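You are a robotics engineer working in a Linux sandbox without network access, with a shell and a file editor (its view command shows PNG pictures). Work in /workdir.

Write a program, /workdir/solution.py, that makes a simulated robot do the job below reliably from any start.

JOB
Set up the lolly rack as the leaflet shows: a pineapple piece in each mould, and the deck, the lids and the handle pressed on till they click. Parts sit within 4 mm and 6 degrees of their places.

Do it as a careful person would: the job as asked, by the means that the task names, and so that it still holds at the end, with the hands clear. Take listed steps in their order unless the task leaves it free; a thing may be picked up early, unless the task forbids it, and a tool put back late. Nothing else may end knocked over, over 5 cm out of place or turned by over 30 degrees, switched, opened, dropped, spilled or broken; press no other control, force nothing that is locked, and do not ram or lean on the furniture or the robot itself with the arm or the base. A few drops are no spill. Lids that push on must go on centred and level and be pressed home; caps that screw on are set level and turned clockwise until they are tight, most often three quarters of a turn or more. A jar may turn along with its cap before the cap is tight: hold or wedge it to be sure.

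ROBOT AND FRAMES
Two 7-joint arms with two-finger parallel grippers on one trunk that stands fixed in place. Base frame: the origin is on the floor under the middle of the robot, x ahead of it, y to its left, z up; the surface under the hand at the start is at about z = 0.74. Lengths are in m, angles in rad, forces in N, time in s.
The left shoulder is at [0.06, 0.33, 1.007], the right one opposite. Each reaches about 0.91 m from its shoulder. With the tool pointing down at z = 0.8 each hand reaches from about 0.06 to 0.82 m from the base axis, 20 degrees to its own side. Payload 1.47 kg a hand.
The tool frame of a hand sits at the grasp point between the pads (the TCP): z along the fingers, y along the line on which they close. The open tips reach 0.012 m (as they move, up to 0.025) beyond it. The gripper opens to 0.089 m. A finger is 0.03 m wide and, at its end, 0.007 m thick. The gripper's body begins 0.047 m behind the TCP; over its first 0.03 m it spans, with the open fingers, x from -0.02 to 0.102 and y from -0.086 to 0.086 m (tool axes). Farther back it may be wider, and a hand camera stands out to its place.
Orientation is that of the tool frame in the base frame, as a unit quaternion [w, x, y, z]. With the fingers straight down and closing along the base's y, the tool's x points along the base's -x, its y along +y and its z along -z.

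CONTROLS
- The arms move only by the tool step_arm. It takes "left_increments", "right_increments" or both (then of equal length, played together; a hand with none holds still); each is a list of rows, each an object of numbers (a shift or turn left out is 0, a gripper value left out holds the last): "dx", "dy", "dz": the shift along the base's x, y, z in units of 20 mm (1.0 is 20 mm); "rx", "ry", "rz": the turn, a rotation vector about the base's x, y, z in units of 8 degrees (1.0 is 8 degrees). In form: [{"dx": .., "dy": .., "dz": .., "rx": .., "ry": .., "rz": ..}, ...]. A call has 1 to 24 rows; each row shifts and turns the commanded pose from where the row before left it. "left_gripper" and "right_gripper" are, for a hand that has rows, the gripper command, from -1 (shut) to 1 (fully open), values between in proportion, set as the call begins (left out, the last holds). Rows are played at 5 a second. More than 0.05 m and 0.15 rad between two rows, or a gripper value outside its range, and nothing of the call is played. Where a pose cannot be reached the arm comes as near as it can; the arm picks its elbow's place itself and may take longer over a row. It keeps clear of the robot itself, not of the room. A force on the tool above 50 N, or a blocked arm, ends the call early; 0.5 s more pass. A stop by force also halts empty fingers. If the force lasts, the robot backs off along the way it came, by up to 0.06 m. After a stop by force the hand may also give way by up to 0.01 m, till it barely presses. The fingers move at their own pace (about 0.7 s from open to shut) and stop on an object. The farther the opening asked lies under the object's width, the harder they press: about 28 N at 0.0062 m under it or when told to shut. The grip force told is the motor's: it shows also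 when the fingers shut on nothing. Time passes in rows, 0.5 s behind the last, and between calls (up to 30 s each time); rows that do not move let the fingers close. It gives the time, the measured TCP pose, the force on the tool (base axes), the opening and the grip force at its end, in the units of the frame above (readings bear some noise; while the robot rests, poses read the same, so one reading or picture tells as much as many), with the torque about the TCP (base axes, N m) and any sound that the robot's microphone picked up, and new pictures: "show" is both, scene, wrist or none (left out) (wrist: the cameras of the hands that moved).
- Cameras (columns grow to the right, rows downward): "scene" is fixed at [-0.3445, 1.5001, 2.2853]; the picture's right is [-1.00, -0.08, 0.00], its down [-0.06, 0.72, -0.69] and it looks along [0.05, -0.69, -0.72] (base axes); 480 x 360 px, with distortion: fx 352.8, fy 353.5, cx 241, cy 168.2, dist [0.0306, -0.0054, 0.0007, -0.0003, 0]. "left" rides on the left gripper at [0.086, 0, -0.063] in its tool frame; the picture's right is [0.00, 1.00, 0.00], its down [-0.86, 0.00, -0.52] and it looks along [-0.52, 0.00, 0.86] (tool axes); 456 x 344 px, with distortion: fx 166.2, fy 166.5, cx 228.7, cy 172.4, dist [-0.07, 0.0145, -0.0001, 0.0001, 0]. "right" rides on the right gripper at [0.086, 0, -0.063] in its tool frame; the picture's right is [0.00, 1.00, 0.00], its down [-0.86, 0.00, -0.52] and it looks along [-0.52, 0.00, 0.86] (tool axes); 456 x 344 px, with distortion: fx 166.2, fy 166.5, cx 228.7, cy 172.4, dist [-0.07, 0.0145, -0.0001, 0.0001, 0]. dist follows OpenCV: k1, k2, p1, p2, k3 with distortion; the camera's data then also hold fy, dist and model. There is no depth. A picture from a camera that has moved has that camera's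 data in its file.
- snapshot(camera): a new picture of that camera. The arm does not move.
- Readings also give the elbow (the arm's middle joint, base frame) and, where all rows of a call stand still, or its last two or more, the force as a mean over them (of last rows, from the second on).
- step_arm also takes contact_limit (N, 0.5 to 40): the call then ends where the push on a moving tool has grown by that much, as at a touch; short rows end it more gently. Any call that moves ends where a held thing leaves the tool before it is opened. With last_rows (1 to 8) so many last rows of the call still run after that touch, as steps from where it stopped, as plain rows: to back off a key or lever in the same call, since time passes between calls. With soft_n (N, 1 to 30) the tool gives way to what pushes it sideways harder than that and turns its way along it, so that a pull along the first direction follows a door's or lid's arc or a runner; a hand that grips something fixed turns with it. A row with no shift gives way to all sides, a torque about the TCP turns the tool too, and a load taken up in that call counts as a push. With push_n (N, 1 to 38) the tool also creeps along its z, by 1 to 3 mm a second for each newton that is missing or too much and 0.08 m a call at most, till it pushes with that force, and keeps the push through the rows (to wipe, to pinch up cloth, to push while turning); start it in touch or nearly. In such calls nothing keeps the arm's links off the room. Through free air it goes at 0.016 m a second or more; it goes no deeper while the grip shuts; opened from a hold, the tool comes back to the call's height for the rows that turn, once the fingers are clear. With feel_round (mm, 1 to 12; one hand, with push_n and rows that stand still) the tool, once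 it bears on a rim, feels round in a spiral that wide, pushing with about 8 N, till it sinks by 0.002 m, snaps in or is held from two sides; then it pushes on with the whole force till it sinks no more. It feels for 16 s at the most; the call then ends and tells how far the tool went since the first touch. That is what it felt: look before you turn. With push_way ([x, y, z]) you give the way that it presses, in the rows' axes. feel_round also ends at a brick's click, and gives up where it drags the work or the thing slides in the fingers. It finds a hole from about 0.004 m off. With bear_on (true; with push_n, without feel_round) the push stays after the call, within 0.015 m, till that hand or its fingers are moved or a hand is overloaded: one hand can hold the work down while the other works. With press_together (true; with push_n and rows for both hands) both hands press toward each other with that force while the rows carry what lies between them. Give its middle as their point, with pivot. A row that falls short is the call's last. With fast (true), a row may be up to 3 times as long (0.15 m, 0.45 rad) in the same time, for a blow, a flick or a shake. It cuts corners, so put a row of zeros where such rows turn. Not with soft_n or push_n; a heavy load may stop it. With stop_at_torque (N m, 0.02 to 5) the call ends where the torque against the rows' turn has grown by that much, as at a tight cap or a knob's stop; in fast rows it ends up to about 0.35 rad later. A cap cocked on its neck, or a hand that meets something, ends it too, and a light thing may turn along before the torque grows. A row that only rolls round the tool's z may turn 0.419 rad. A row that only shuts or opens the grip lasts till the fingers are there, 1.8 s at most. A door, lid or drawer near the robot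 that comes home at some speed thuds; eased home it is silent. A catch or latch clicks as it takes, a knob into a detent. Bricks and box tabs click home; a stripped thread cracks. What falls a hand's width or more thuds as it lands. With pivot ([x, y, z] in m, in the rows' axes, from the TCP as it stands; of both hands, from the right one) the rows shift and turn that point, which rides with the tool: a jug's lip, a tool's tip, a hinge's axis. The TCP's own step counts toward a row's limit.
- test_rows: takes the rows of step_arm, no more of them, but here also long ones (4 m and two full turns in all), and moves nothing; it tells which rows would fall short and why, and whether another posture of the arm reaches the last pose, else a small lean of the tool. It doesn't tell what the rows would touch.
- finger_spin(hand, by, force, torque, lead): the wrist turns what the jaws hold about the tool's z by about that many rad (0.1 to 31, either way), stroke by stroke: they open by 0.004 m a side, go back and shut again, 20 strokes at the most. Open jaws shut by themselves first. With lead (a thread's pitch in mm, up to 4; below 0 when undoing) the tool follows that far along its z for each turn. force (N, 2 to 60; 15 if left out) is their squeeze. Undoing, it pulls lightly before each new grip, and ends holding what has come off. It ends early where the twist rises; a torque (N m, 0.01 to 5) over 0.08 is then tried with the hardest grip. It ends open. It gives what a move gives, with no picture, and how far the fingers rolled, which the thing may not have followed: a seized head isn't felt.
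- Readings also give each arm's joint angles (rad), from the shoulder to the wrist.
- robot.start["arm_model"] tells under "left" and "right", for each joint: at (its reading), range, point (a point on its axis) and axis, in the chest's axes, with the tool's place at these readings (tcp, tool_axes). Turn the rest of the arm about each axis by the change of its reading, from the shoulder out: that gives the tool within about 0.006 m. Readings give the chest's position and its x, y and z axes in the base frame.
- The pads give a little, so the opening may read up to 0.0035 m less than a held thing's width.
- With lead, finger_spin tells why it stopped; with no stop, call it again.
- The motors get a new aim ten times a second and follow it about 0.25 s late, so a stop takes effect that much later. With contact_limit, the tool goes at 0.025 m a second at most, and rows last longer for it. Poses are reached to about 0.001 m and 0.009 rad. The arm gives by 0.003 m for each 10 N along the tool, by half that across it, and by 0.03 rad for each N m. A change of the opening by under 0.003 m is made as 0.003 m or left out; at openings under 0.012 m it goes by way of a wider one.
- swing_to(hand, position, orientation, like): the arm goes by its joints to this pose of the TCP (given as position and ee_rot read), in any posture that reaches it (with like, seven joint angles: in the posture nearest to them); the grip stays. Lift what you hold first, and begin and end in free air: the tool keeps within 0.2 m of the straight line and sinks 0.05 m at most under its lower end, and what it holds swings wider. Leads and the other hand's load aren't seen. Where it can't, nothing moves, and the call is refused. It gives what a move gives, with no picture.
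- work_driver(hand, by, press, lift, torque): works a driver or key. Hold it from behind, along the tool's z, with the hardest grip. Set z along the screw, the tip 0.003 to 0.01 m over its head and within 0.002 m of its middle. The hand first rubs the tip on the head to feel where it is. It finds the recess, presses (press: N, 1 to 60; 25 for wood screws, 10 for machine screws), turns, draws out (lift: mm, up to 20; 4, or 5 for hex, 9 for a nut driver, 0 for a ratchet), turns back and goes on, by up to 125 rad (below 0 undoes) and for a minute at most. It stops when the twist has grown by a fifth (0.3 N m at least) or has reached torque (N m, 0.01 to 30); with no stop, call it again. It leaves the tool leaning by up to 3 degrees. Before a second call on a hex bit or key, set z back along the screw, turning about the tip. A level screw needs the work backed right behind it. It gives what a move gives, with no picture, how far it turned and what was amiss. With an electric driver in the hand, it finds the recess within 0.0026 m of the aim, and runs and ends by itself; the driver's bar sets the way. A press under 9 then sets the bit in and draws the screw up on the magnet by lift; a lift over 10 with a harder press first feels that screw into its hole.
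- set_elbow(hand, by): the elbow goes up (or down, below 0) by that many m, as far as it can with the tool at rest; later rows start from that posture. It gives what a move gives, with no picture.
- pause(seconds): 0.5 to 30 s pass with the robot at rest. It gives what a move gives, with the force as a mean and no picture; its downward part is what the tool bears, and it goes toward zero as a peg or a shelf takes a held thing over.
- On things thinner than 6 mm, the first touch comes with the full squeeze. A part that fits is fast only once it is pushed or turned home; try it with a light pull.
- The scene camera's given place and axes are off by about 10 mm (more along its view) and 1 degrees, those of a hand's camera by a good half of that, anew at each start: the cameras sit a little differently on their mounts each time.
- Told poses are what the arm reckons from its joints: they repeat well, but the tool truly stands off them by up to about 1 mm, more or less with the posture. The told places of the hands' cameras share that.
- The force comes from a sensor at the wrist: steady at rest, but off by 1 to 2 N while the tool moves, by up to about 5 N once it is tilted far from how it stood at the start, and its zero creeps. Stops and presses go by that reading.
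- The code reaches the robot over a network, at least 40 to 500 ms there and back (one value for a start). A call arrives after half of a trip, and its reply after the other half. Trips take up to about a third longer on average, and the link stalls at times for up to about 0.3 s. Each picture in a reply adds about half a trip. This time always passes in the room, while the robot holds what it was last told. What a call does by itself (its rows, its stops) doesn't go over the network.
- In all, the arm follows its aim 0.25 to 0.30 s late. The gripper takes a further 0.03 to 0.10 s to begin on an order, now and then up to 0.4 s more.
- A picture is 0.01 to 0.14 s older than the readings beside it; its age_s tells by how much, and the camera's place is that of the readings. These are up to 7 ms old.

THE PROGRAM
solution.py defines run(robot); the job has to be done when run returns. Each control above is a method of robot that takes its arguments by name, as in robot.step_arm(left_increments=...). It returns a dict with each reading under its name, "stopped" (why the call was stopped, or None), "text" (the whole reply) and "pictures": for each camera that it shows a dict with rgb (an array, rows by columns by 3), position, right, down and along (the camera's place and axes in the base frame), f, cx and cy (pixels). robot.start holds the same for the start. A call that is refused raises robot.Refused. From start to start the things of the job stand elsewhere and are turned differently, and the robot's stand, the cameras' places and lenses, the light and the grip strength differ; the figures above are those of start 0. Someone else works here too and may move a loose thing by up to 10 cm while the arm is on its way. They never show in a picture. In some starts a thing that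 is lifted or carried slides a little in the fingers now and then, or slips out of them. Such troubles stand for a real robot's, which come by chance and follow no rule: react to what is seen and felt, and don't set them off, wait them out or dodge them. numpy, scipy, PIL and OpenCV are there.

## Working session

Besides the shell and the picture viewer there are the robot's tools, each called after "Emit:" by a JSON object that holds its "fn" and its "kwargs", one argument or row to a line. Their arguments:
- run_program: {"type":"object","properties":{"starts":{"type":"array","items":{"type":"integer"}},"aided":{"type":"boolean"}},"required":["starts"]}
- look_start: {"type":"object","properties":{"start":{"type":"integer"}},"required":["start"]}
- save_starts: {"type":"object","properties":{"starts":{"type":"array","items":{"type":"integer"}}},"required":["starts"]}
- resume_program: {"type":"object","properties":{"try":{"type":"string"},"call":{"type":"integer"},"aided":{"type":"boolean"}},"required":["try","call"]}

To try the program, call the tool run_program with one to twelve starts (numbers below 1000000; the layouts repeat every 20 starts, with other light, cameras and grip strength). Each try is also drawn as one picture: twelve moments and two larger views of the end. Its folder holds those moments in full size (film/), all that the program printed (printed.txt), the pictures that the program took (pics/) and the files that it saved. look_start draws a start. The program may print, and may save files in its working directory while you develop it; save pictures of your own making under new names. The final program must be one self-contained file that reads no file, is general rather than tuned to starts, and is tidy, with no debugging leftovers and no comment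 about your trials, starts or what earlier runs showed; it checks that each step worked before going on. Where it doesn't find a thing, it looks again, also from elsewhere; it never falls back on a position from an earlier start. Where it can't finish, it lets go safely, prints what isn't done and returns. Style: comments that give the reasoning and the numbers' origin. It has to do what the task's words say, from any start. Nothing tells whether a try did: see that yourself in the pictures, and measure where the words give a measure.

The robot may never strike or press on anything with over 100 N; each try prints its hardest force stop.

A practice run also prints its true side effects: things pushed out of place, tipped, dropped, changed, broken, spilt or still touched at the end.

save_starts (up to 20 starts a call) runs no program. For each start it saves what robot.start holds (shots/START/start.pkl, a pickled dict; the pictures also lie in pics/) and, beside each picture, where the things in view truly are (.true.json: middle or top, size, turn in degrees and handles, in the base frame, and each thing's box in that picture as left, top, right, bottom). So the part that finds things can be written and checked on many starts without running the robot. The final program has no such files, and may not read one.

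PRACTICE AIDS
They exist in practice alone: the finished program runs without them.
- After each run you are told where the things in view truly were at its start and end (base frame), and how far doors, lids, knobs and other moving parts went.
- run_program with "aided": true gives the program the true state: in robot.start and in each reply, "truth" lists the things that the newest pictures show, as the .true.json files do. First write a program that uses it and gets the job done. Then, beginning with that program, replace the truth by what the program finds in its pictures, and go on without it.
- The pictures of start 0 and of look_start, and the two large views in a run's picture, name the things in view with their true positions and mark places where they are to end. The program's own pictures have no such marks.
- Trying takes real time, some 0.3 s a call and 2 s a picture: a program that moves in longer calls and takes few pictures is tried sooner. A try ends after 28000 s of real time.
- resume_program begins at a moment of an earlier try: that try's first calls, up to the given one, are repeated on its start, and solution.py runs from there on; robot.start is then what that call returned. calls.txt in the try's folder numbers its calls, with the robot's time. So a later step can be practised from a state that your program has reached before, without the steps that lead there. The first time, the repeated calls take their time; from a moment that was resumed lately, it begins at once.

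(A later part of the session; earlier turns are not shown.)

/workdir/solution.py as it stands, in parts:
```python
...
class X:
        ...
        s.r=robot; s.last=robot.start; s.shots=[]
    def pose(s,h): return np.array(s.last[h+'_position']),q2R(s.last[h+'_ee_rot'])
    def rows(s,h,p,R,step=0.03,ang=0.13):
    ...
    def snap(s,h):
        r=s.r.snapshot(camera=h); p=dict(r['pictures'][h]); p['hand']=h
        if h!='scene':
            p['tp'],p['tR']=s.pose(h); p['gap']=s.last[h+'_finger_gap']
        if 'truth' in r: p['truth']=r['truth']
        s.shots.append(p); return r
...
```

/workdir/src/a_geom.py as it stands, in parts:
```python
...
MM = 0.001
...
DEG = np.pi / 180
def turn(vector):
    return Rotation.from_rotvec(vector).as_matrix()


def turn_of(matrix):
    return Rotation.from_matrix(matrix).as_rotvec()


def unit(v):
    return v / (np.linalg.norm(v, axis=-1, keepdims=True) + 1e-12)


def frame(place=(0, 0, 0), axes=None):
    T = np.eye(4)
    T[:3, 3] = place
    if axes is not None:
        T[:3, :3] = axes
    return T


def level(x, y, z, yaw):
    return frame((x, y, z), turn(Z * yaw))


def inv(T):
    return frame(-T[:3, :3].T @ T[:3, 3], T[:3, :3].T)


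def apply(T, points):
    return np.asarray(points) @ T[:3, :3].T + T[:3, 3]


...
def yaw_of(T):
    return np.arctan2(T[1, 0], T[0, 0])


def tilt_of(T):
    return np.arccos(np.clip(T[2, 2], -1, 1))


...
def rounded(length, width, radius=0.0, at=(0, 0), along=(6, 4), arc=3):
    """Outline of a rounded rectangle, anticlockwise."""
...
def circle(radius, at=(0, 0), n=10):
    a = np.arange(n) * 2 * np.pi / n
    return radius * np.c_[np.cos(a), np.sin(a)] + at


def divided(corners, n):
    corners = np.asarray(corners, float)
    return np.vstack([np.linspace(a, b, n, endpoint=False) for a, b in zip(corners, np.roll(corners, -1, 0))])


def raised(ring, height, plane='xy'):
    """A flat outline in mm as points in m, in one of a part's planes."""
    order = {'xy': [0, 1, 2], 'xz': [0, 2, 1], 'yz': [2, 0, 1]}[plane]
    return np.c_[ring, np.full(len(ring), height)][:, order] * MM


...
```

View /workdir/v/a.png

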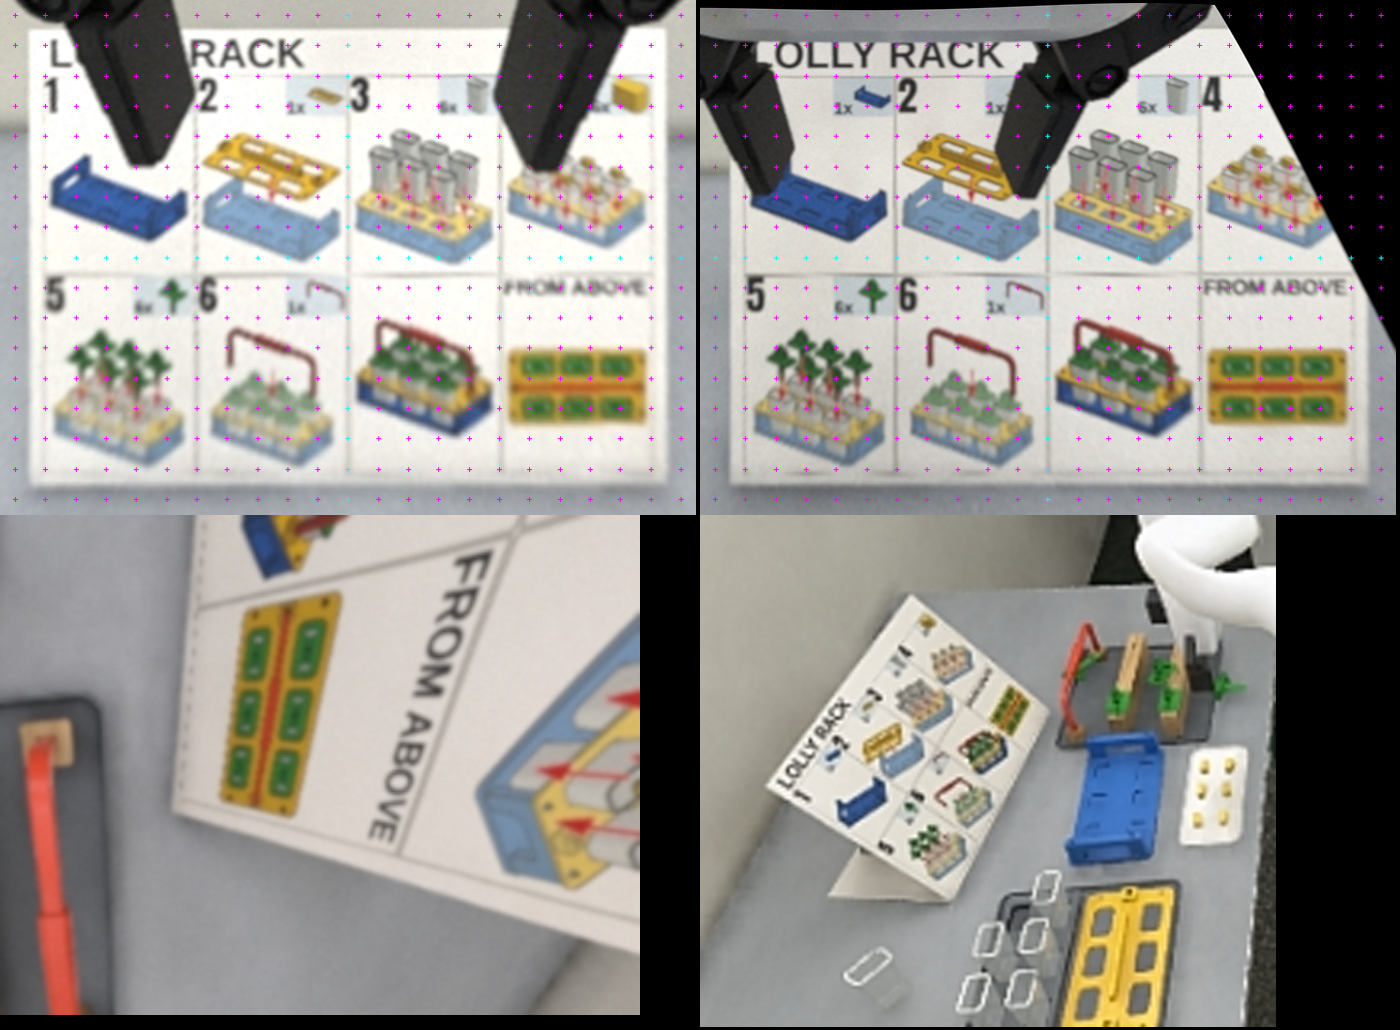

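```bash
cd /workdir
cat >> src/a_geom.py <<'E'


def box(x, y, z, T=np.eye(4)):
    """A box from its spans in mm in the frame T, as (pose of its middle, half sizes)."""
    spans = np.sort(np.array([x, y, z], float), axis=1) * MM
    return T @ frame(spans.mean(1)), (spans[:, 1] - spans[:, 0]) / 2


def placed(T, boxes):
    return [(T @ pose, half) for pose, half in boxes]


def distance(points, boxes):
    """How far each point is from the nearest box; below 0 inside one."""
    nearest = np.full(points.shape[:-1], 1.0)
    for pose, half in boxes:
        q = np.abs((points - pose[:3, 3]) @ pose[:3, :3]) - half
        outside = np.maximum(q, 0)
        inside = np.minimum(np.maximum(np.maximum(q[..., 0], q[..., 1]), q[..., 2]), 0)
        nearest = np.minimum(nearest, np.sqrt(np.einsum('...i,...i', outside, outside)) + inside)
    return nearest


def lattice(x, y, z):
    return np.stack(np.meshgrid(x, y, z, indexing='ij'), -1).reshape(-1, 3)
E
cat > src/b_parts.py <<'E'


# ------------------------------------------------------------------------------------------------
# The parts. Sizes are in mm, measured on calibrated close-ups of the set. In each part's frame x
# is its long way and z is up when it is in its place.
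# ------------------------------------------------------------------------------------------------

TABLE = 0.74
CELLS = [(68 * i, 36 * j) for j in (1, -1) for i in (-1, 0, 1)]
DECK_SEAT = 54 * MM             # top of the base's end walls
PEG_TOP = 64 * MM
MOULD_HEIGHT = 85 * MM
RIM_SEAT = 89 * MM              # a mould's rim over the table, in the rack's or the tray's pocket
HOLDER_TOP = 54 * MM
HANDLE_SEAT = 57 * MM


class Part(Shape):
    """A shape with its colour, boxes that enclose it, and marks to search for it by: layers of
    (colour, height, points that have this colour, points that have not)."""

    def __init__(self, colour):
        super().__init__()
        self.colour, self.boxes, self.marks = colour, [], []


def grid_mm(xs, ys):
    return np.array([(x, y) for x in xs for y in ys], float)


def make_deck():
    deck = Part('yellow')
    holes = [rounded(51.4, 30, 8, cell, along=(4, 2), arc=2) for cell in CELLS]
    deck.plate([rounded(240, 130, 10, along=(20, 10))] + holes, 0, 3, slices=2)
    for ring, top in [(rounded(136, 7), 21)] + [(rounded(19, 21, 3, (x, 0), (1, 1)), 15) for x in (-109, 109)]:
        deck.solids.append(np.vstack([raised(ring, 3), raised(ring, top)]))
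    deck.boxes = [box((-120, 120), (-65, 65), (0, 3)), box((-119, 119), (-11, 11), (3, 21))]
    deck.marks = [('yellow', 3, grid_mm((-108, -34, 34, 108), (-58, -36, 0, 36, 58)),
                   np.vstack([CELLS, grid_mm((-90, 0, 90), (-77, 77)), grid_mm((-132, 132), (-40, 40))]))]
    return deck


def make_base():
    base = Part('blue')
    floor = rounded(240, 130, 10, along=(24, 12))
    base.solid(raised(floor, 0), raised(floor, 10))
    for side in (-1, 1):
        for y0, y1, low in [(-57.5, -35, 10), (35, 57.5, 10), (-57.5, 57.5, 39)]:
            ring = rounded(11.4, y1 - y0, at=(112 * side, (y0 + y1) / 2), along=(1, 3 if low == 10 else 12))
            base.solid(raised(ring, low), raised(ring, 54), steps=5 if low == 10 else 1)
        for y in (-46, 46):
            base.solids.append(np.vstack([raised(circle(2.5, (112 * side, y)), 54),
                                          raised(circle(1.5, (112 * side, y)), 64)]))
        base.boxes.append(box((106 * side, 118 * side), (-58, 58), (0, 60)))
    base.boxes.append(box((-120, 120), (-65, 65), (0, 10)))
    base.marks = [('blue', 10, grid_mm((-100, -50, 0, 50, 100), (-55, 0, 55)), grid_mm((-60, 0, 60), (-80, 80))),
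                  ('blue', 54, grid_mm((-112, 112), (-50, -25, 0, 25, 50)), grid_mm((-135, 135), (-30, 30)))]
    return base


def make_mould():
    """Only the white rim of a clear mould shows well; the frame is in the rim's middle."""
    mould = Part('rim')
    mould.ring(raised(rounded(52, 30, 7, along=(10, 5), arc=3), -0.5))
    mould.boxes = [box((-27, 27), (-16, 16), (-85, 0))]
    mould.marks = [('rim', 0, rounded(52, 30, 7, along=(5, 2), arc=1),
                    np.vstack([rounded(40, 18, along=(3, 1)), rounded(64, 42, along=(3, 2))]))]
    return mould


def make_piece():
    piece = Part('yellow')
    ring = rounded(24, 12, along=(6, 4))
    piece.solid(raised(ring, 0), raised(ring, 16), steps=3)
    piece.boxes = [box((-12, 12), (-7, 7), (0, 16))]
    piece.marks = [('yellow', 14, grid_mm((-9, -3, 3, 9), (-3, 3)), rounded(46, 36, 14, along=(2, 1), arc=2))]
    return piece


def make_lid():
    """The frame is in the plate's underside, where the lid rests on a mould's rim."""
    lid = Part('green')
    plate = rounded(58, 36, 9, along=(10, 5), arc=4)
    lid.solid(raised(plate, 0), raised(plate, 3))
    lid.solid(raised(rounded(45, 24, 5), -6), raised(rounded(49, 27, 6), 0))
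    a = np.linspace(np.pi, 2 * np.pi, 7)
    side = np.linspace(-6, -46, 11)[:-1]
    stick = np.vstack([np.c_[np.full(10, -6), side], np.c_[6 * np.cos(a), 6 * np.sin(a) - 46],
                       np.c_[np.full(10, 6), side[::-1]]])
    lid.solid(raised(stick, -1.2, 'xz'), raised(stick, 1.2, 'xz'))
    half = [(8, 3), (9.5, 13), (14, 24), (7.5, 22), (9, 32), (3.5, 27)]
    lid.plate([divided(half + [(0, 37)] + [(-x, z) for x, z in half[::-1]], 2)], -5, 5, 'xz', slices=6)
    lid.boxes = [box((-29, 29), (-10, 10), (0, 3)), box((-22, 22), (-18, 18), (0, 3)),
                 box((-26.5, 26.5), (-15.5, 15.5), (0, 3)), box((-23, 23), (-12.5, 12.5), (-6, 0)),
                 box((-6, 6), (-1.3, 1.3), (-52, -6)), box((-9.5, 9.5), (-5, 5), (3, 35)),
                 box((-13, 13), (-5, 5), (16, 25))]
    return lid


def make_handle():
    """The frame is midway between the tips of the legs."""
    handle = Part('red')
    a = np.linspace(0, np.pi / 2, 5)
    for side in (-1, 1):
        rails = []
        for out in (-3.6, 3.6):
            path = np.vstack([np.c_[np.full(9, 109 + out), np.linspace(0, 76, 10)[:-1]],
                              np.c_[90 + (19 + out) * np.cos(a), 76 + (19 + out) * np.sin(a)],
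                              np.c_[np.linspace(90, 39, 7)[1:], np.full(6, 95 + out)]]) * (side, 1)
            rails += [raised(path, y, 'xz') for y in (-4.9, 4.9)]
        for rail in rails:
            handle.edges(rail[:-1], rail[1:])
        handle.solids += [np.vstack([rail[k:k + 2] for rail in rails]) for k in range(len(rails[0]) - 1)]
        handle.boxes += [box((105 * side, 113 * side), (-5, 5), (0, 86)),
                         box((96 * side, 109 * side), (-5, 5), (82, 97))]
    sleeve = rounded(78, 15, along=(10, 2))
    handle.solid(raised(sleeve, 88), raised(sleeve, 101), steps=2)
    handle.boxes += [box((-98, 98), (-5, 5), (91, 99)), box((-39, 39), (-7.5, 7.5), (88, 101))]
    handle.marks = [('red', 96, grid_mm(range(-100, 101, 20), (0,)), grid_mm((-70, 0, 70), (-25, 25)))]
    return handle


def make_holder():
    """The two slotted bars in which lids stand and the two blocks in which the handle stands."""
    holder = Part('wood')
    for side in (-1, 1):
        bar = rounded(234, 28, at=(0, 45 * side), along=(20, 3))
        block = rounded(25, 25, at=(110 * side, 125), along=(3, 3))
        holder.solid(raised(bar, 4), raised(bar, 54), steps=4).solid(raised(block, 4), raised(block, 27), steps=2)
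        holder.boxes += [box((-117, 117), (31 * side, 59 * side), (0, 54)),
                         box((97 * side, 123 * side), (112, 138), (0, 27))]
    holder.boxes.append(box((-135, 135), (-92, 152), (-10, 4)))
    along = (-110, -41, 0, 41, 110)
    holder.marks = [('wood', 54, grid_mm(along, (-53, -37, 37, 53)),
                     np.vstack([grid_mm(along, (-85, 0, 85)), grid_mm((-135, 135), (-45, 45))])),
                    ('wood', 27, grid_mm((-118, -102, 102, 118), (125,)), grid_mm((-60, 60), (125,)))]
    return holder


def make_leaflet():
    """An A3 sheet that leans back by 30 degrees on a prop; it is known by its coloured drawings."""
    leaflet = Part(None)
    lean = frame((0, 0, 0.0045), turn(-X * 30 * DEG))
    leaflet.boxes = [box((-212, 212), (0, 5), (0, 303), lean), box((-212, 212), (75, 170), (0, 125))]
    drawings = [('blue', 185, (-175, -150, -125), (-200, -102)), ('blue', 165, (-70, -51, -30), (0, 102)),
                ('yellow', 211, (-70, -51, -30), (-102, 0)), ('green', 86, (-165, -154, 35, 60), (-102, 0)),
                ('green', 79, (127, 152, 176), (95, 205)), ('green', 51, (127, 152, 176), (95, 205)),
                ('yellow', 90, (115, 140, 165, 190), (95,)), ('yellow', 42, (115, 140, 165, 190), (0,)),
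                ('blue', 55, (12, 80, 90), (-5, 102))]
    for colour, up, on, off in drawings:
        _, back, height = apply(lean, Z * up * MM) / MM
        leaflet.marks.append((colour, height, grid_mm(on, (back,)), grid_mm(off, (back,))))
    return leaflet


DECK, BASE, MOULD, PIECE = make_deck(), make_base(), make_mould(), make_piece()
LID, HANDLE, HOLDER, LEAFLET = make_lid(), make_handle(), make_holder(), make_leaflet()

OPEN = 0.0888


def tip_reach(gap):
    """The fingers swing on 55 mm links, so their tips lie 12 mm (open) to 25 mm past the TCP."""
    return np.sqrt(0.055 ** 2 - (gap / 2 - 0.009) ** 2) - 0.030


def gripper_boxes(gap):
    """The gripper in its tool frame: fingers and links first, then palm, body and camera."""
    pad, tip = gap / 2 / MM, tip_reach(gap) / MM
    boxes = []
    for s in (-1, 1):
        boxes += [box((-16, 16), (s * pad, s * (pad + 7)), (tip - 9, tip)),
                  box((-16, 16), (s * pad, s * (pad + 13)), (tip - 40, tip - 9)),
                  box((-15, 15), (s * (pad + 2), s * (pad + 24)), (tip - 54, tip - 35)),
                  box((-15, 15), (s * (pad + 4), s * (pad + 36)), (tip - 72, tip - 48)),
                  box((-15, 15), (s * 20, s * max(60, pad + 41)), (-100, tip - 68))]
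    return boxes + [box((-20, 20), (-50, 50), (-80, -47)), box((-38, 38), (-52, 52), (-290, -75)),
                    box((68, 102), (-24, 24), (-100, -47))]
E
cat > src/c_vision.py <<'E'


# ------------------------------------------------------------------------------------------------
# Seeing
# ------------------------------------------------------------------------------------------------

# Mixes of red, green and blue that are about 0 on grey and high on the part, to locate edges by.
CONTRAST = {'yellow': (.5, .5, -1), 'green': (-.5, 1, -.5), 'blue': (-.5, -.5, 1), 'red': (1, -1.3, .3),
            'wood': (1, 0, -1), 'rim': (0, 0, 1)}


def sample(image, pixels, outside=0):
    """Interpolated values of an image at any array of pixel positions."""
    flat = np.ascontiguousarray(pixels.reshape(-1, 2), np.float32)
    rows = np.resize(flat, (len(flat) // 1024 + 1, 1024, 2))
    values = cv2.remap(image, rows, None, cv2.INTER_LINEAR, borderValue=outside)
    return values.ravel()[:len(flat)].reshape(pixels.shape[:-1])


def ramp(value, low, high):
    return np.clip((value - low) / (high - low), 0, 1)


class View:
    """One picture of a hand's camera, with what the robot and the known things hide in it."""
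    ray_tables = {}

    def __init__(self, picture, hand, robot_boxes):
        self.hand, self.tool, self.robot_boxes = hand, hand.pose, robot_boxes
        u, _, v = np.linalg.svd(np.c_[picture['right'], picture['down'], picture['along']])
        self.told = frame(picture['position'], u @ v)
        self.focal = np.array([picture['f'], picture.get('fy', picture['f'])])
        self.centre = np.array([picture['cx'], picture['cy']]) - 0.5      # told from the pixels' corners
        self.dist = np.array(picture.get('dist', np.zeros(5)), float)
        rgb = np.asarray(picture['rgb'], np.float32)
        self.height, self.width = rgb.shape[:2]
        # The table is grey and fills most of the view, so its pixels tell the colour cast.
        few = rgb[::4, ::4].reshape(-1, 3)
        grey = few[(np.ptp(few, axis=1) < 0.2 * few.max(1)) & (few.min(1) > 70) & (few.max(1) < 235)]
        cast = np.median(grey / grey.mean(1, keepdims=True), axis=0) if len(grey) > 200 else 1
        self.rgb = (rgb / cast).astype(np.float32)
        self.maps, self.depth = {}, None

    @property
    def pose(self):
        return self.told @ self.hand.mount_fix

    def project(self, points, pose=None):
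        pose = self.pose if pose is None else pose
        q = (points - pose[:3, 3]) @ pose[:3, :3]
        ahead = np.maximum(q[..., 2], 0.4 * np.hypot(q[..., 0], q[..., 1]) + 1e-6)
        x, y = q[..., 0] / ahead, q[..., 1] / ahead
        k1, k2, p1, p2, k3 = self.dist
        r2 = x * x + y * y
        radial = 1 + r2 * (k1 + r2 * (k2 + r2 * k3))
        return np.stack([x * radial + 2 * p1 * x * y + p2 * (r2 + 2 * x * x),
                         y * radial + 2 * p2 * x * y + p1 * (r2 + 2 * y * y)], -1) * self.focal + self.centre

    def rays(self):
        key = (self.width, *self.focal, *self.centre, *self.dist)
        if key not in self.ray_tables:
            pixels = np.dstack(np.meshgrid(np.arange(self.width), np.arange(self.height))).astype(float)
            flat = cv2.undistortPoints(((pixels - self.centre) / self.focal).reshape(-1, 1, 2), np.eye(3), self.dist)
            self.ray_tables[key] = unit(np.c_[flat[:, 0], np.ones(len(flat))]).astype(np.float32)
        return self.ray_tables[key]

    def hide(self, boxes=()):
        """Note for each pixel how far off the first box is, the robot's own included."""
        rays, depth = self.rays(), np.full(self.width * self.height, 9, np.float32)
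        for pose, half in self.robot_boxes + list(boxes):
            local = inv(pose) @ self.pose
            start, size = local[:3, 3], np.linalg.norm(half)
            if (np.abs(start) < half + 0.004).all():
                continue
            # Only rays that meet the ball around the box can meet the box.
            along = rays @ (-local[:3, :3].T @ start).astype(np.float32)
            some = np.flatnonzero(along > np.sqrt(start @ start - size ** 2) if start @ start > size ** 2 else along < 9)
            slope = 1 / (local[:3, :3] @ rays[some].T + 1e-9)
            a, b = (-half - start)[:, None] * slope, (half - start)[:, None] * slope
            enter, leave = np.minimum(a, b).max(0), np.maximum(a, b).min(0)
            depth[some] = np.minimum(depth[some], np.where((enter < leave) & (enter > 0), enter, 9))
        self.depth = cv2.erode(depth.reshape(self.height, self.width), np.ones((5, 5), np.uint8))
        self.depth[:2] = self.depth[-2:] = self.depth[:, :2] = self.depth[:, -2:] = 0
        return self

    def sees(self, points, pixels=None, slack=0.004):
        pixels = self.project(points) if pixels is None else pixels
        return np.linalg.norm(points - self.pose[:3, 3], axis=-1) < sample(self.depth, np.round(pixels)) + slack

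    def colour(self, name):
        """How surely each pixel has this colour, 0 to 1. Ratios make it independent of the light;
        the ramps lie midway between the parts' colours and those of table, trays and wood."""
        if name not in self.maps:
            r, g, b = cv2.split(cv2.GaussianBlur(self.rgb, (0, 0), 0.5))
            hue = (g - b) / np.maximum(r - b, 1)                # red 0.1, wood 0.55, yellow 0.8
            if name == 'green':
                share = ramp((g - np.maximum(r, b)) / (g + 25), 0.07, 0.19)
            elif name == 'blue':
                share = ramp((b - np.maximum(r, 0.8 * g)) / (b + 25), 0.13, 0.25)
            elif name == 'yellow':
                share = ramp((np.minimum(r, g) - b) / (r + 25), 0.2, 0.34) * ramp(hue, 0.58, 0.66) * ramp(r - 0.8 * g, 0, 10)
            elif name == 'red':
                share = ramp((r - g) / (r + 25), 0.22, 0.38) * ramp(-hue, -0.42, -0.3)
            elif name == 'wood':
                share = ramp((r - b) / (r + 25), 0.1, 0.22) * ramp(hue, 0.3, 0.4) * ramp(-hue, -0.74, -0.66)
            else:
                pale = np.minimum(np.minimum(r, g), b)
                around = cv2.morphologyEx(pale, cv2.MORPH_OPEN, cv2.getStructuringElement(cv2.MORPH_ELLIPSE, (9, 9)))
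                share = ramp((pale - around) / (pale + 25), 0.04, 0.14) * ramp(pale, 90, 130)
            self.maps[name] = share.astype(np.float32)
        return self.maps[name]

    def contrast(self, name):
        if (name, 'edge') not in self.maps:
            self.maps[name, 'edge'] = self.rgb @ np.array(CONTRAST[name], np.float32)
        return self.maps[name, 'edge']

    def silhouette(self, part, T, fine=1):
        """The part's mask, `fine` times finer than the picture, and the pixel of its corner."""
        solids = [self.project(apply(T, solid)) for solid in part.solids]
        faces = [[self.project(apply(T, ring)) for ring in face] for face in part.faces]
        every = np.vstack(solids + [face[0] for face in faces])
        size = np.array([self.width, self.height])
        corner = np.clip(np.floor(every.min(0)) - 4, 0, size - 1).astype(int)
        span = np.clip(np.ceil(every.max(0)) + 5, 1, size).astype(int) - corner
        mask = np.zeros(np.maximum(span[::-1], 1) * fine, np.uint8)

        def sixteenths(pixels):
            return np.round((pixels - corner + 0.5) * fine * 16 - 8).astype(np.int32)
        for solid in solids:
            cv2.fillConvexPoly(mask, cv2.convexHull(sixteenths(solid)), 1, shift=4)
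        for face in faces:
            cv2.fillPoly(mask, [sixteenths(ring) for ring in face], 1, shift=4)
        return mask, corner

    def outline(self, part, T):
        """Those edge points of the part that show as its outline: indices, pixels, outward normals."""
        points = apply(T, part.points)
        pixels = self.project(points)
        along = unit(self.project(points + 1e-4 * part.tangents @ T[:3, :3].T) - pixels)
        normals = along[:, ::-1] * (1, -1)
        shown = self.sees(points, pixels)
        if part.solids and shown.any():
            mask, corner = self.silhouette(part, T, 4)

            def inside(step):
                return sample(mask, np.round((pixels + step * normals - corner + 0.5) * 4 - 0.5)).astype(int)
            outward = inside(-0.4) - inside(0.4)
            normals = normals * outward[:, None]
            shown &= (outward != 0) & (inside(2) == 0) & (inside(-1.2) == 1)
        return np.flatnonzero(shown), pixels[shown], normals[shown]

    def edges(self, part, T, reach):
        """Look across the expected outline for the real one. Gives the points' indices, the
        pixels found, the normals, and how many points should have shown."""
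        index, pixels, normals = self.outline(part, T)
        steps = np.arange(-reach - 3, reach + 3.01, 0.5)
        across = pixels[:, None] + steps[:, None] * normals[:, None]
        profile, share = sample(self.contrast(part.colour), across), sample(self.colour(part.colour), across)
        if part.colour == 'rim':
            strength = profile[:, 5:-5] - (profile[:, :-10] + profile[:, 10:]) / 2
            likely = share[:, 5:-5] > 0.4
        else:
            strength = profile[:, 3:-7] - profile[:, 7:-3]
            likely = (np.maximum(share[:, 1:-9], share[:, 3:-7]) > 0.5) & (share[:, 10:] < 0.5)
        steps = steps[5:-5]
        before, peak, after = strength[:, :-2], strength[:, 1:-1], strength[:, 2:]
        score = peak * np.exp(-0.5 * (steps[1:-1] / reach) ** 2)
        score *= likely[:, 1:-1] & (peak >= before) & (peak >= after) & (peak > 6)
        rows, best = np.arange(len(index)), score.argmax(1)
        a, b, c = before[rows, best], peak[rows, best], after[rows, best]
        offset = steps[1:-1][best] + 0.25 * (a - c) / np.minimum(a - 2 * b + c, -1e-3)
        found = score[rows, best] > 0
        return index[found], (pixels + offset[:, None] * normals)[found], normals[found], len(index)


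def small_move(x):
    return frame(x[:3], turn(x[3:6]))


def spread(x, y, z, rx, ry, rz):
    """How far a pose may be off along (mm) and about (degrees) its own axes."""
    return np.array([x * MM, y * MM, z * MM, rx * DEG, ry * DEG, rz * DEG])


ANY = spread(20, 20, 20, 20, 20, 20)
RESTING = spread(20, 20, 1, 0.3, 0.3, 15)
MOUNT = spread(7, 7, 10, 0.7, 0.7, 0.7)       # as the robot's data sheet gives it


class Fit:
    """A part's pose, the share of its expected outline that was found there, and the count."""

    def __init__(self, pose, support, count):
        self.pose, self.support, self.count = pose, support, count

    def good(self, support=0.6, count=20):
        return self.support >= support and self.count >= count


def fit_together(views, items, reaches=(6, 4, 3, 2, 2), calibrate=None):
    """Move each (part, pose, spread) till its outline lies on the edges in the views. With
    `calibrate`, the true mount of that hand's camera is found along with the poses."""
    sigma = np.concatenate([item[2] for item in items] + [MOUNT] * bool(calibrate))
    x = np.zeros(len(sigma))
    if calibrate:
        x[-6:] = np.r_[calibrate.mount_fix[:3, 3], turn_of(calibrate.mount_fix[:3, :3])]

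    def pose(k):
        return items[k][1] @ small_move(x[6 * k:6 * k + 6])

    def misses(k, view, index, pixels, normals):
        points = apply(pose(k), items[k][0].points[index])
        return ((view.project(points) - pixels) * normals).sum(1)

    for reach in reaches:
        found = [(k, view, view.edges(items[k][0], pose(k), reach)) for k in range(len(items)) for view in views]
        tolerated = max(0.35, reach / 4)
        for _ in range(3):
            normal, pull = np.diag(1 / sigma ** 2), -x / sigma ** 2
            for k, view, (index, pixels, normals, _) in found:
                if not len(index):
                    continue
                miss, points = misses(k, view, index, pixels, normals), items[k][0].points[index]
                world = apply(pose(k), points)
                # Change of each miss with a shift of its point along the base's axes.
                slope = np.stack([((view.project(world + 1e-5 * axis) - pixels) * normals).sum(1) - miss
                                  for axis in (X, Y, Z)], 1) / 1e-5
                jacobian = np.zeros((len(miss), len(x)))
                own = slope @ pose(k)[:3, :3]
                jacobian[:, 6 * k:6 * k + 6] = np.c_[slope @ items[k][1][:3, :3], np.cross(points, own)]
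                if calibrate:
                    seen = slope @ view.pose[:3, :3]
                    jacobian[:, -6:] = -np.c_[seen, np.cross(apply(inv(view.pose), world), seen)]
                # Neighbouring edge points err alike, so each counts as if it were 1 px unsure.
                weight = 1 / (1 + (miss / tolerated) ** 2)
                normal += jacobian.T @ (jacobian * weight[:, None])
                pull -= jacobian.T @ (miss * weight)
            x += np.linalg.solve(normal, pull)
            if calibrate:
                calibrate.mount_fix = small_move(x[-6:])
    hits, expected = np.zeros((2, len(items)))
    for k, view, (index, pixels, normals, shown) in found:
        hits[k] += (np.abs(misses(k, view, index, pixels, normals)) < 1).sum()
        expected[k] += shown
    return [Fit(pose(k), hits[k] / max(expected[k], 1), int(hits[k])) for k in range(len(items))]


def fit(views, part, T, unsure=RESTING, reaches=(6, 4, 3, 2, 2)):
    return fit_together(views, [(part, T, unsure)], reaches)[0]


WORKSPACE = ((0.15, 1.05), (-0.65, 0.9))


def search(views, part, z, area=WORKSPACE, cell=0.003, yaws=np.arange(-180, 0, 6), least=0.45, most=1, spacing=0.03):
    """Level poses of a part at height z, best first: its marks are slid over maps of the table
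    that hold, for each colour and height, how well the views agree on that colour there."""
    margin = int(max(np.linalg.norm(np.vstack(m[2:]), axis=1).max() for m in part.marks) * MM / cell) + 2
    xs, ys = (np.arange(low - margin * cell, high + margin * cell, cell) for low, high in area)
    layers = []
    for colour, height, on, off in part.marks:
        points = lattice(xs, ys, [z + height * MM])
        total, count = np.zeros((2, len(points)), np.float32)
        for view in views:
            pixels = view.project(points)
            seen = view.sees(points, pixels)
            total += seen * sample(view.colour(colour), pixels)
            count += seen
        layer = (total / np.maximum(count, 1)).reshape(len(xs), len(ys))
        if colour == 'rim':
            layer = cv2.dilate(layer, np.ones((3, 3), np.uint8))
        layers.append(cv2.GaussianBlur(layer, (0, 0), 0.7))
    shape = len(xs) - 2 * margin, len(ys) - 2 * margin
    best, best_yaw = np.full(shape, -1, np.float32), np.zeros(shape)
    counts = [sum(len(mark[k]) for mark in part.marks) for k in (2, 3)]
    for yaw in yaws * DEG:
        score = np.zeros(shape, np.float32)
        for layer, (_, _, on, off) in zip(layers, part.marks):
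            for points, weight in ((on, 1 / counts[0]), (off, -1 / counts[1])):
                for i, j in np.round(points @ turn(Z * yaw)[:2, :2].T * MM / cell).astype(int) + margin:
                    score += np.float32(weight) * layer[i:i + shape[0], j:j + shape[1]]
        best_yaw[score > best] = yaw
        best = np.maximum(best, score)
    poses = []
    while len(poses) < most and best.max() > least:
        i, j = np.unravel_index(best.argmax(), shape)
        poses.append(level(xs[i + margin], ys[j + margin], z, best_yaw[i, j]))
        cv2.circle(best, (int(j), int(i)), int(spacing / cell), -1, -1)
    return poses


def around(T, radius):
    return tuple((T[k, 3] - radius, T[k, 3] + radius) for k in (0, 1))
E
cat > dev.py <<'E'
# offline loader of the solution's sources
import os; os.environ.setdefault('OMP_NUM_THREADS','1')
import glob,pickle,json,time
for _f in sorted(glob.glob('/workdir/src/[a-y]_*.py')): exec(compile(open(_f).read(),_f,'exec'))
np.set_printoptions(precision=1,suppress=True,linewidth=170)
class H:
    def __init__(s,c=None): s.mount_fix=np.eye(4) if c is None else small_move(np.array(c[:6])); s.pose=np.eye(4)
def mkview(p,h,boxes=()):
    h.pose=frame(p['tp'],p['tR']); return View(p,h,placed(h.pose,gripper_boxes(p['gap']))).hide(boxes)
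def startviews(i,hands=None):
    d=pickle.load(open(f'/workdir/shots/{i}/start.pkl','rb'));o=[]
    for n in('left','right'):
        p=dict(d['pictures'][n]);q=d[n+'_ee_rot'];p.update(tp=d[n+'_position'],tR=Rotation.from_quat(q[1:]+q[:1]).as_matrix(),gap=OPEN);o.append(mkview(p,H()))
    return o
def truth(i):
    T={}
    for t in json.load(open(f'/workdir/shots/{i}/pics/000_left.true.json'))['things']:T.setdefault(t['name'],[]).append(t)
    return T
def pp(T): return '(%.1f %.1f %.1f y%.1f t%.1f)'%(*(T[:3,3]*1000),yaw_of(T)/DEG,tilt_of(T)/DEG)
def draw(v,items=(),sc=2,crop=None,depth=False):
    im=cv2.resize(np.clip(v.rgb[:,:,::-1],0,255).astype('u1'),None,fx=sc,fy=sc,interpolation=cv2.INTER_CUBIC);al=[]
    if depth:
        m=cv2.resize((v.depth<depth).astype('u1'),None,fx=sc,fy=sc,interpolation=cv2.INTER_NEAREST);cv2.drawContours(im,cv2.findContours(m,cv2.RETR_LIST,cv2.CHAIN_APPROX_NONE)[0],-1,(0,255,255),1)
    for part,T in items:
        if len(part.points): uv=v.outline(part,T)[1]
        else: uv=v.project(apply(T@part.boxes[0][0],lattice(np.linspace(-1,1,20),[0],[-1,1])*part.boxes[0][1]))
        al.append(uv)
        for q in (uv+.5)*sc-.5: cv2.circle(im,(int(round(q[0])),int(round(q[1]))),1,(255,0,255),-1)
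    if crop is not None and al and len(np.vstack(al)):
        uv=np.vstack(al);lo=np.maximum(uv.min(0)-crop,0)*sc;hi=(uv.max(0)+crop)*sc;im=im[int(lo[1]):int(hi[1]),int(lo[0]):int(hi[0])]
    return np.ascontiguousarray(im[::-1,::-1])
def tile(ims,nc,size,name='/workdir/v/a.png',labels=None):
    t=[]
    for k,im in enumerate(ims):
        s=min(size[0]/im.shape[1],size[1]/im.shape[0],1); im=cv2.resize(im,None,fx=s,fy=s,interpolation=cv2.INTER_AREA)[:size[1],:size[0]]
        o=np.zeros((size[1],size[0],3),np.uint8);o[:im.shape[0],:im.shape[1]]=im;t.append(o)
        if labels is not None: cv2.putText(o,str(labels[k]),(3,16),0,.55,(0,0,255),2)
    while len(t)%nc:t.append(t[0]*0)
    cv2.imwrite(name,np.vstack([np.hstack(t[i:i+nc]) for i in range(0,len(t),nc)]))
E
cat > t1.py <<'E'
from dev import *
ims=[]
for i in range(20):
    V=startviews(i);T=truth(i);t0=time.time();s='%2d'%i
    L=search(V,LEAFLET,TABLE,cell=.006,yaws=np.arange(-120,-59,4),least=.2)
    for v in V:v.hide(placed(L[0],LEAFLET.boxes) if L else [])
    d=search(V[:1],DECK,TABLE+.004,cell=.005);b=search(V[:1],BASE,TABLE,cell=.005);h=search(V[1:],HOLDER,TABLE,cell=.005,yaws=np.arange(-180,180,6),least=.3)
    for nm,r in(('rack deck',d),('lolly rack base',b)):
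        s+=' %s'%(np.r_[(r[0][:2,3]-T[nm][0]['centre'][:2])*1000,yaw_of(r[0])/DEG-T[nm][0]['yaw']].round() if r else None)
    print(s,'leaf',pp(L[0]) if L else None,'holder',pp(h[0]) if h else None,'%.1fs'%(time.time()-t0))
    if i in(1,2,8,12,15,17): ims.append(draw(V[0],[(LEAFLET,L[0]),(DECK,d[0]),(BASE,b[0]),(HOLDER,h[0])],1.3,depth=.17))
tile(ims,3,(593,447))
E
python3 t1.py
```

```text
 0 [1. 3. 0.] [-2.  2. -2.] leaf (726.0 190.0 740.0 y-88.0 t0.0) holder (525.0 -95.0 740.0 y-84.0 t0.0) 0.2s
 1 [ 5. -5.  0.] [3. 6. 3.] leaf (828.0 196.0 740.0 y-80.0 t0.0) holder (600.0 -145.0 740.0 y-90.0 t0.0) 0.2s
 2 [0. 3. 2.] [4. 1. 3.] leaf (786.0 142.0 740.0 y-96.0 t0.0) holder (560.0 -150.0 740.0 y-90.0 t0.0) 0.2s
 3 [15.  5.  0.] [9. 1. 2.] leaf (744.0 40.0 740.0 y-104.0 t0.0) holder (500.0 -245.0 740.0 y-90.0 t0.0) 0.2s
 4 [-5. -5.  0.] [-2.  3.  0.] leaf (792.0 76.0 740.0 y-96.0 t0.0) holder (605.0 -205.0 740.0 y-90.0 t0.0) 0.2s
 5 [ 5. -7. -2.] [ 1. -5.  3.] leaf (780.0 196.0 740.0 y-100.0 t0.0) holder (545.0 -55.0 740.0 y-84.0 t0.0) 0.2s
 6 [-5. -5.  0.] [-11.  -6.   2.] leaf (762.0 118.0 740.0 y-92.0 t0.0) holder (550.0 -155.0 740.0 y-84.0 t0.0) 0.2s
 7 [-5.  5.  0.] [-1.  0.  4.] leaf (720.0 130.0 740.0 y-88.0 t0.0) holder (515.0 -85.0 740.0 y-90.0 t0.0) 0.2s
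 8 [  5. -12.   0.] [ 1. -4. -1.] leaf (684.0 124.0 740.0 y-88.0 t0.0) holder (475.0 -140.0 740.0 y-84.0 t0.0) 0.2s
 9 [-5. 15.  0.] [-6.  8. -1.] leaf (780.0 208.0 740.0 y-92.0 t0.0) holder (565.0 -120.0 740.0 y-84.0 t0.0) 0.2s
10 [15.  5.  0.] [17.  5.  0.] leaf (846.0 112.0 740.0 y-96.0 t0.0) holder (625.0 -135.0 740.0 y-90.0 t0.0) 0.2s
11 [0. 0. 0.] [ 3. -6.  2.] leaf (702.0 196.0 740.0 y-84.0 t0.0) holder (460.0 -100.0 740.0 y-90.0 t0.0) 0.2s
12 [0. 5. 0.] [ 2.  7. -2.] leaf (726.0 274.0 740.0 y-88.0 t0.0) holder (520.0 -45.0 740.0 y-90.0 t0.0) 0.2s
13 [3. 1. 0.] [-7.  6.  2.] leaf (672.0 112.0 740.0 y-92.0 t0.0) holder (470.0 -135.0 740.0 y-90.0 t0.0) 0.2s
14 [5. 0. 0.] [ 4. -7.  1.] leaf (834.0 196.0 740.0 y-96.0 t0.0) holder (620.0 -90.0 740.0 y-84.0 t0.0) 0.2s
15 [ 0. -5.  0.] [ 1. -5.  1.] leaf (720.0 100.0 740.0 y-92.0 t0.0) holder (515.0 -210.0 740.0 y-90.0 t0.0) 0.2s
16 [5. 5. 0.] [-1. -5.  1.] leaf (780.0 256.0 740.0 y-96.0 t0.0) holder (560.0 -155.0 740.0 y-90.0 t0.0) 0.2s
17 [-5.  5.  0.] [-1.  3. -3.] leaf (606.0 76.0 740.0 y-92.0 t0.0) holder (405.0 -185.0 740.0 y-90.0 t0.0) 0.2s
18 [ 5. -5.  0.] [ 0. -3. -4.] leaf (786.0 178.0 740.0 y-92.0 t0.0) holder (565.0 -85.0 740.0 y-90.0 t0.0) 0.2s
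19 [10.  0.  0.] [8. 0. 1.] leaf (774.0 244.0 740.0 y-96.0 t0.0) holder (560.0 -25.0 740.0 y-90.0 t0.0) 0.2s
```

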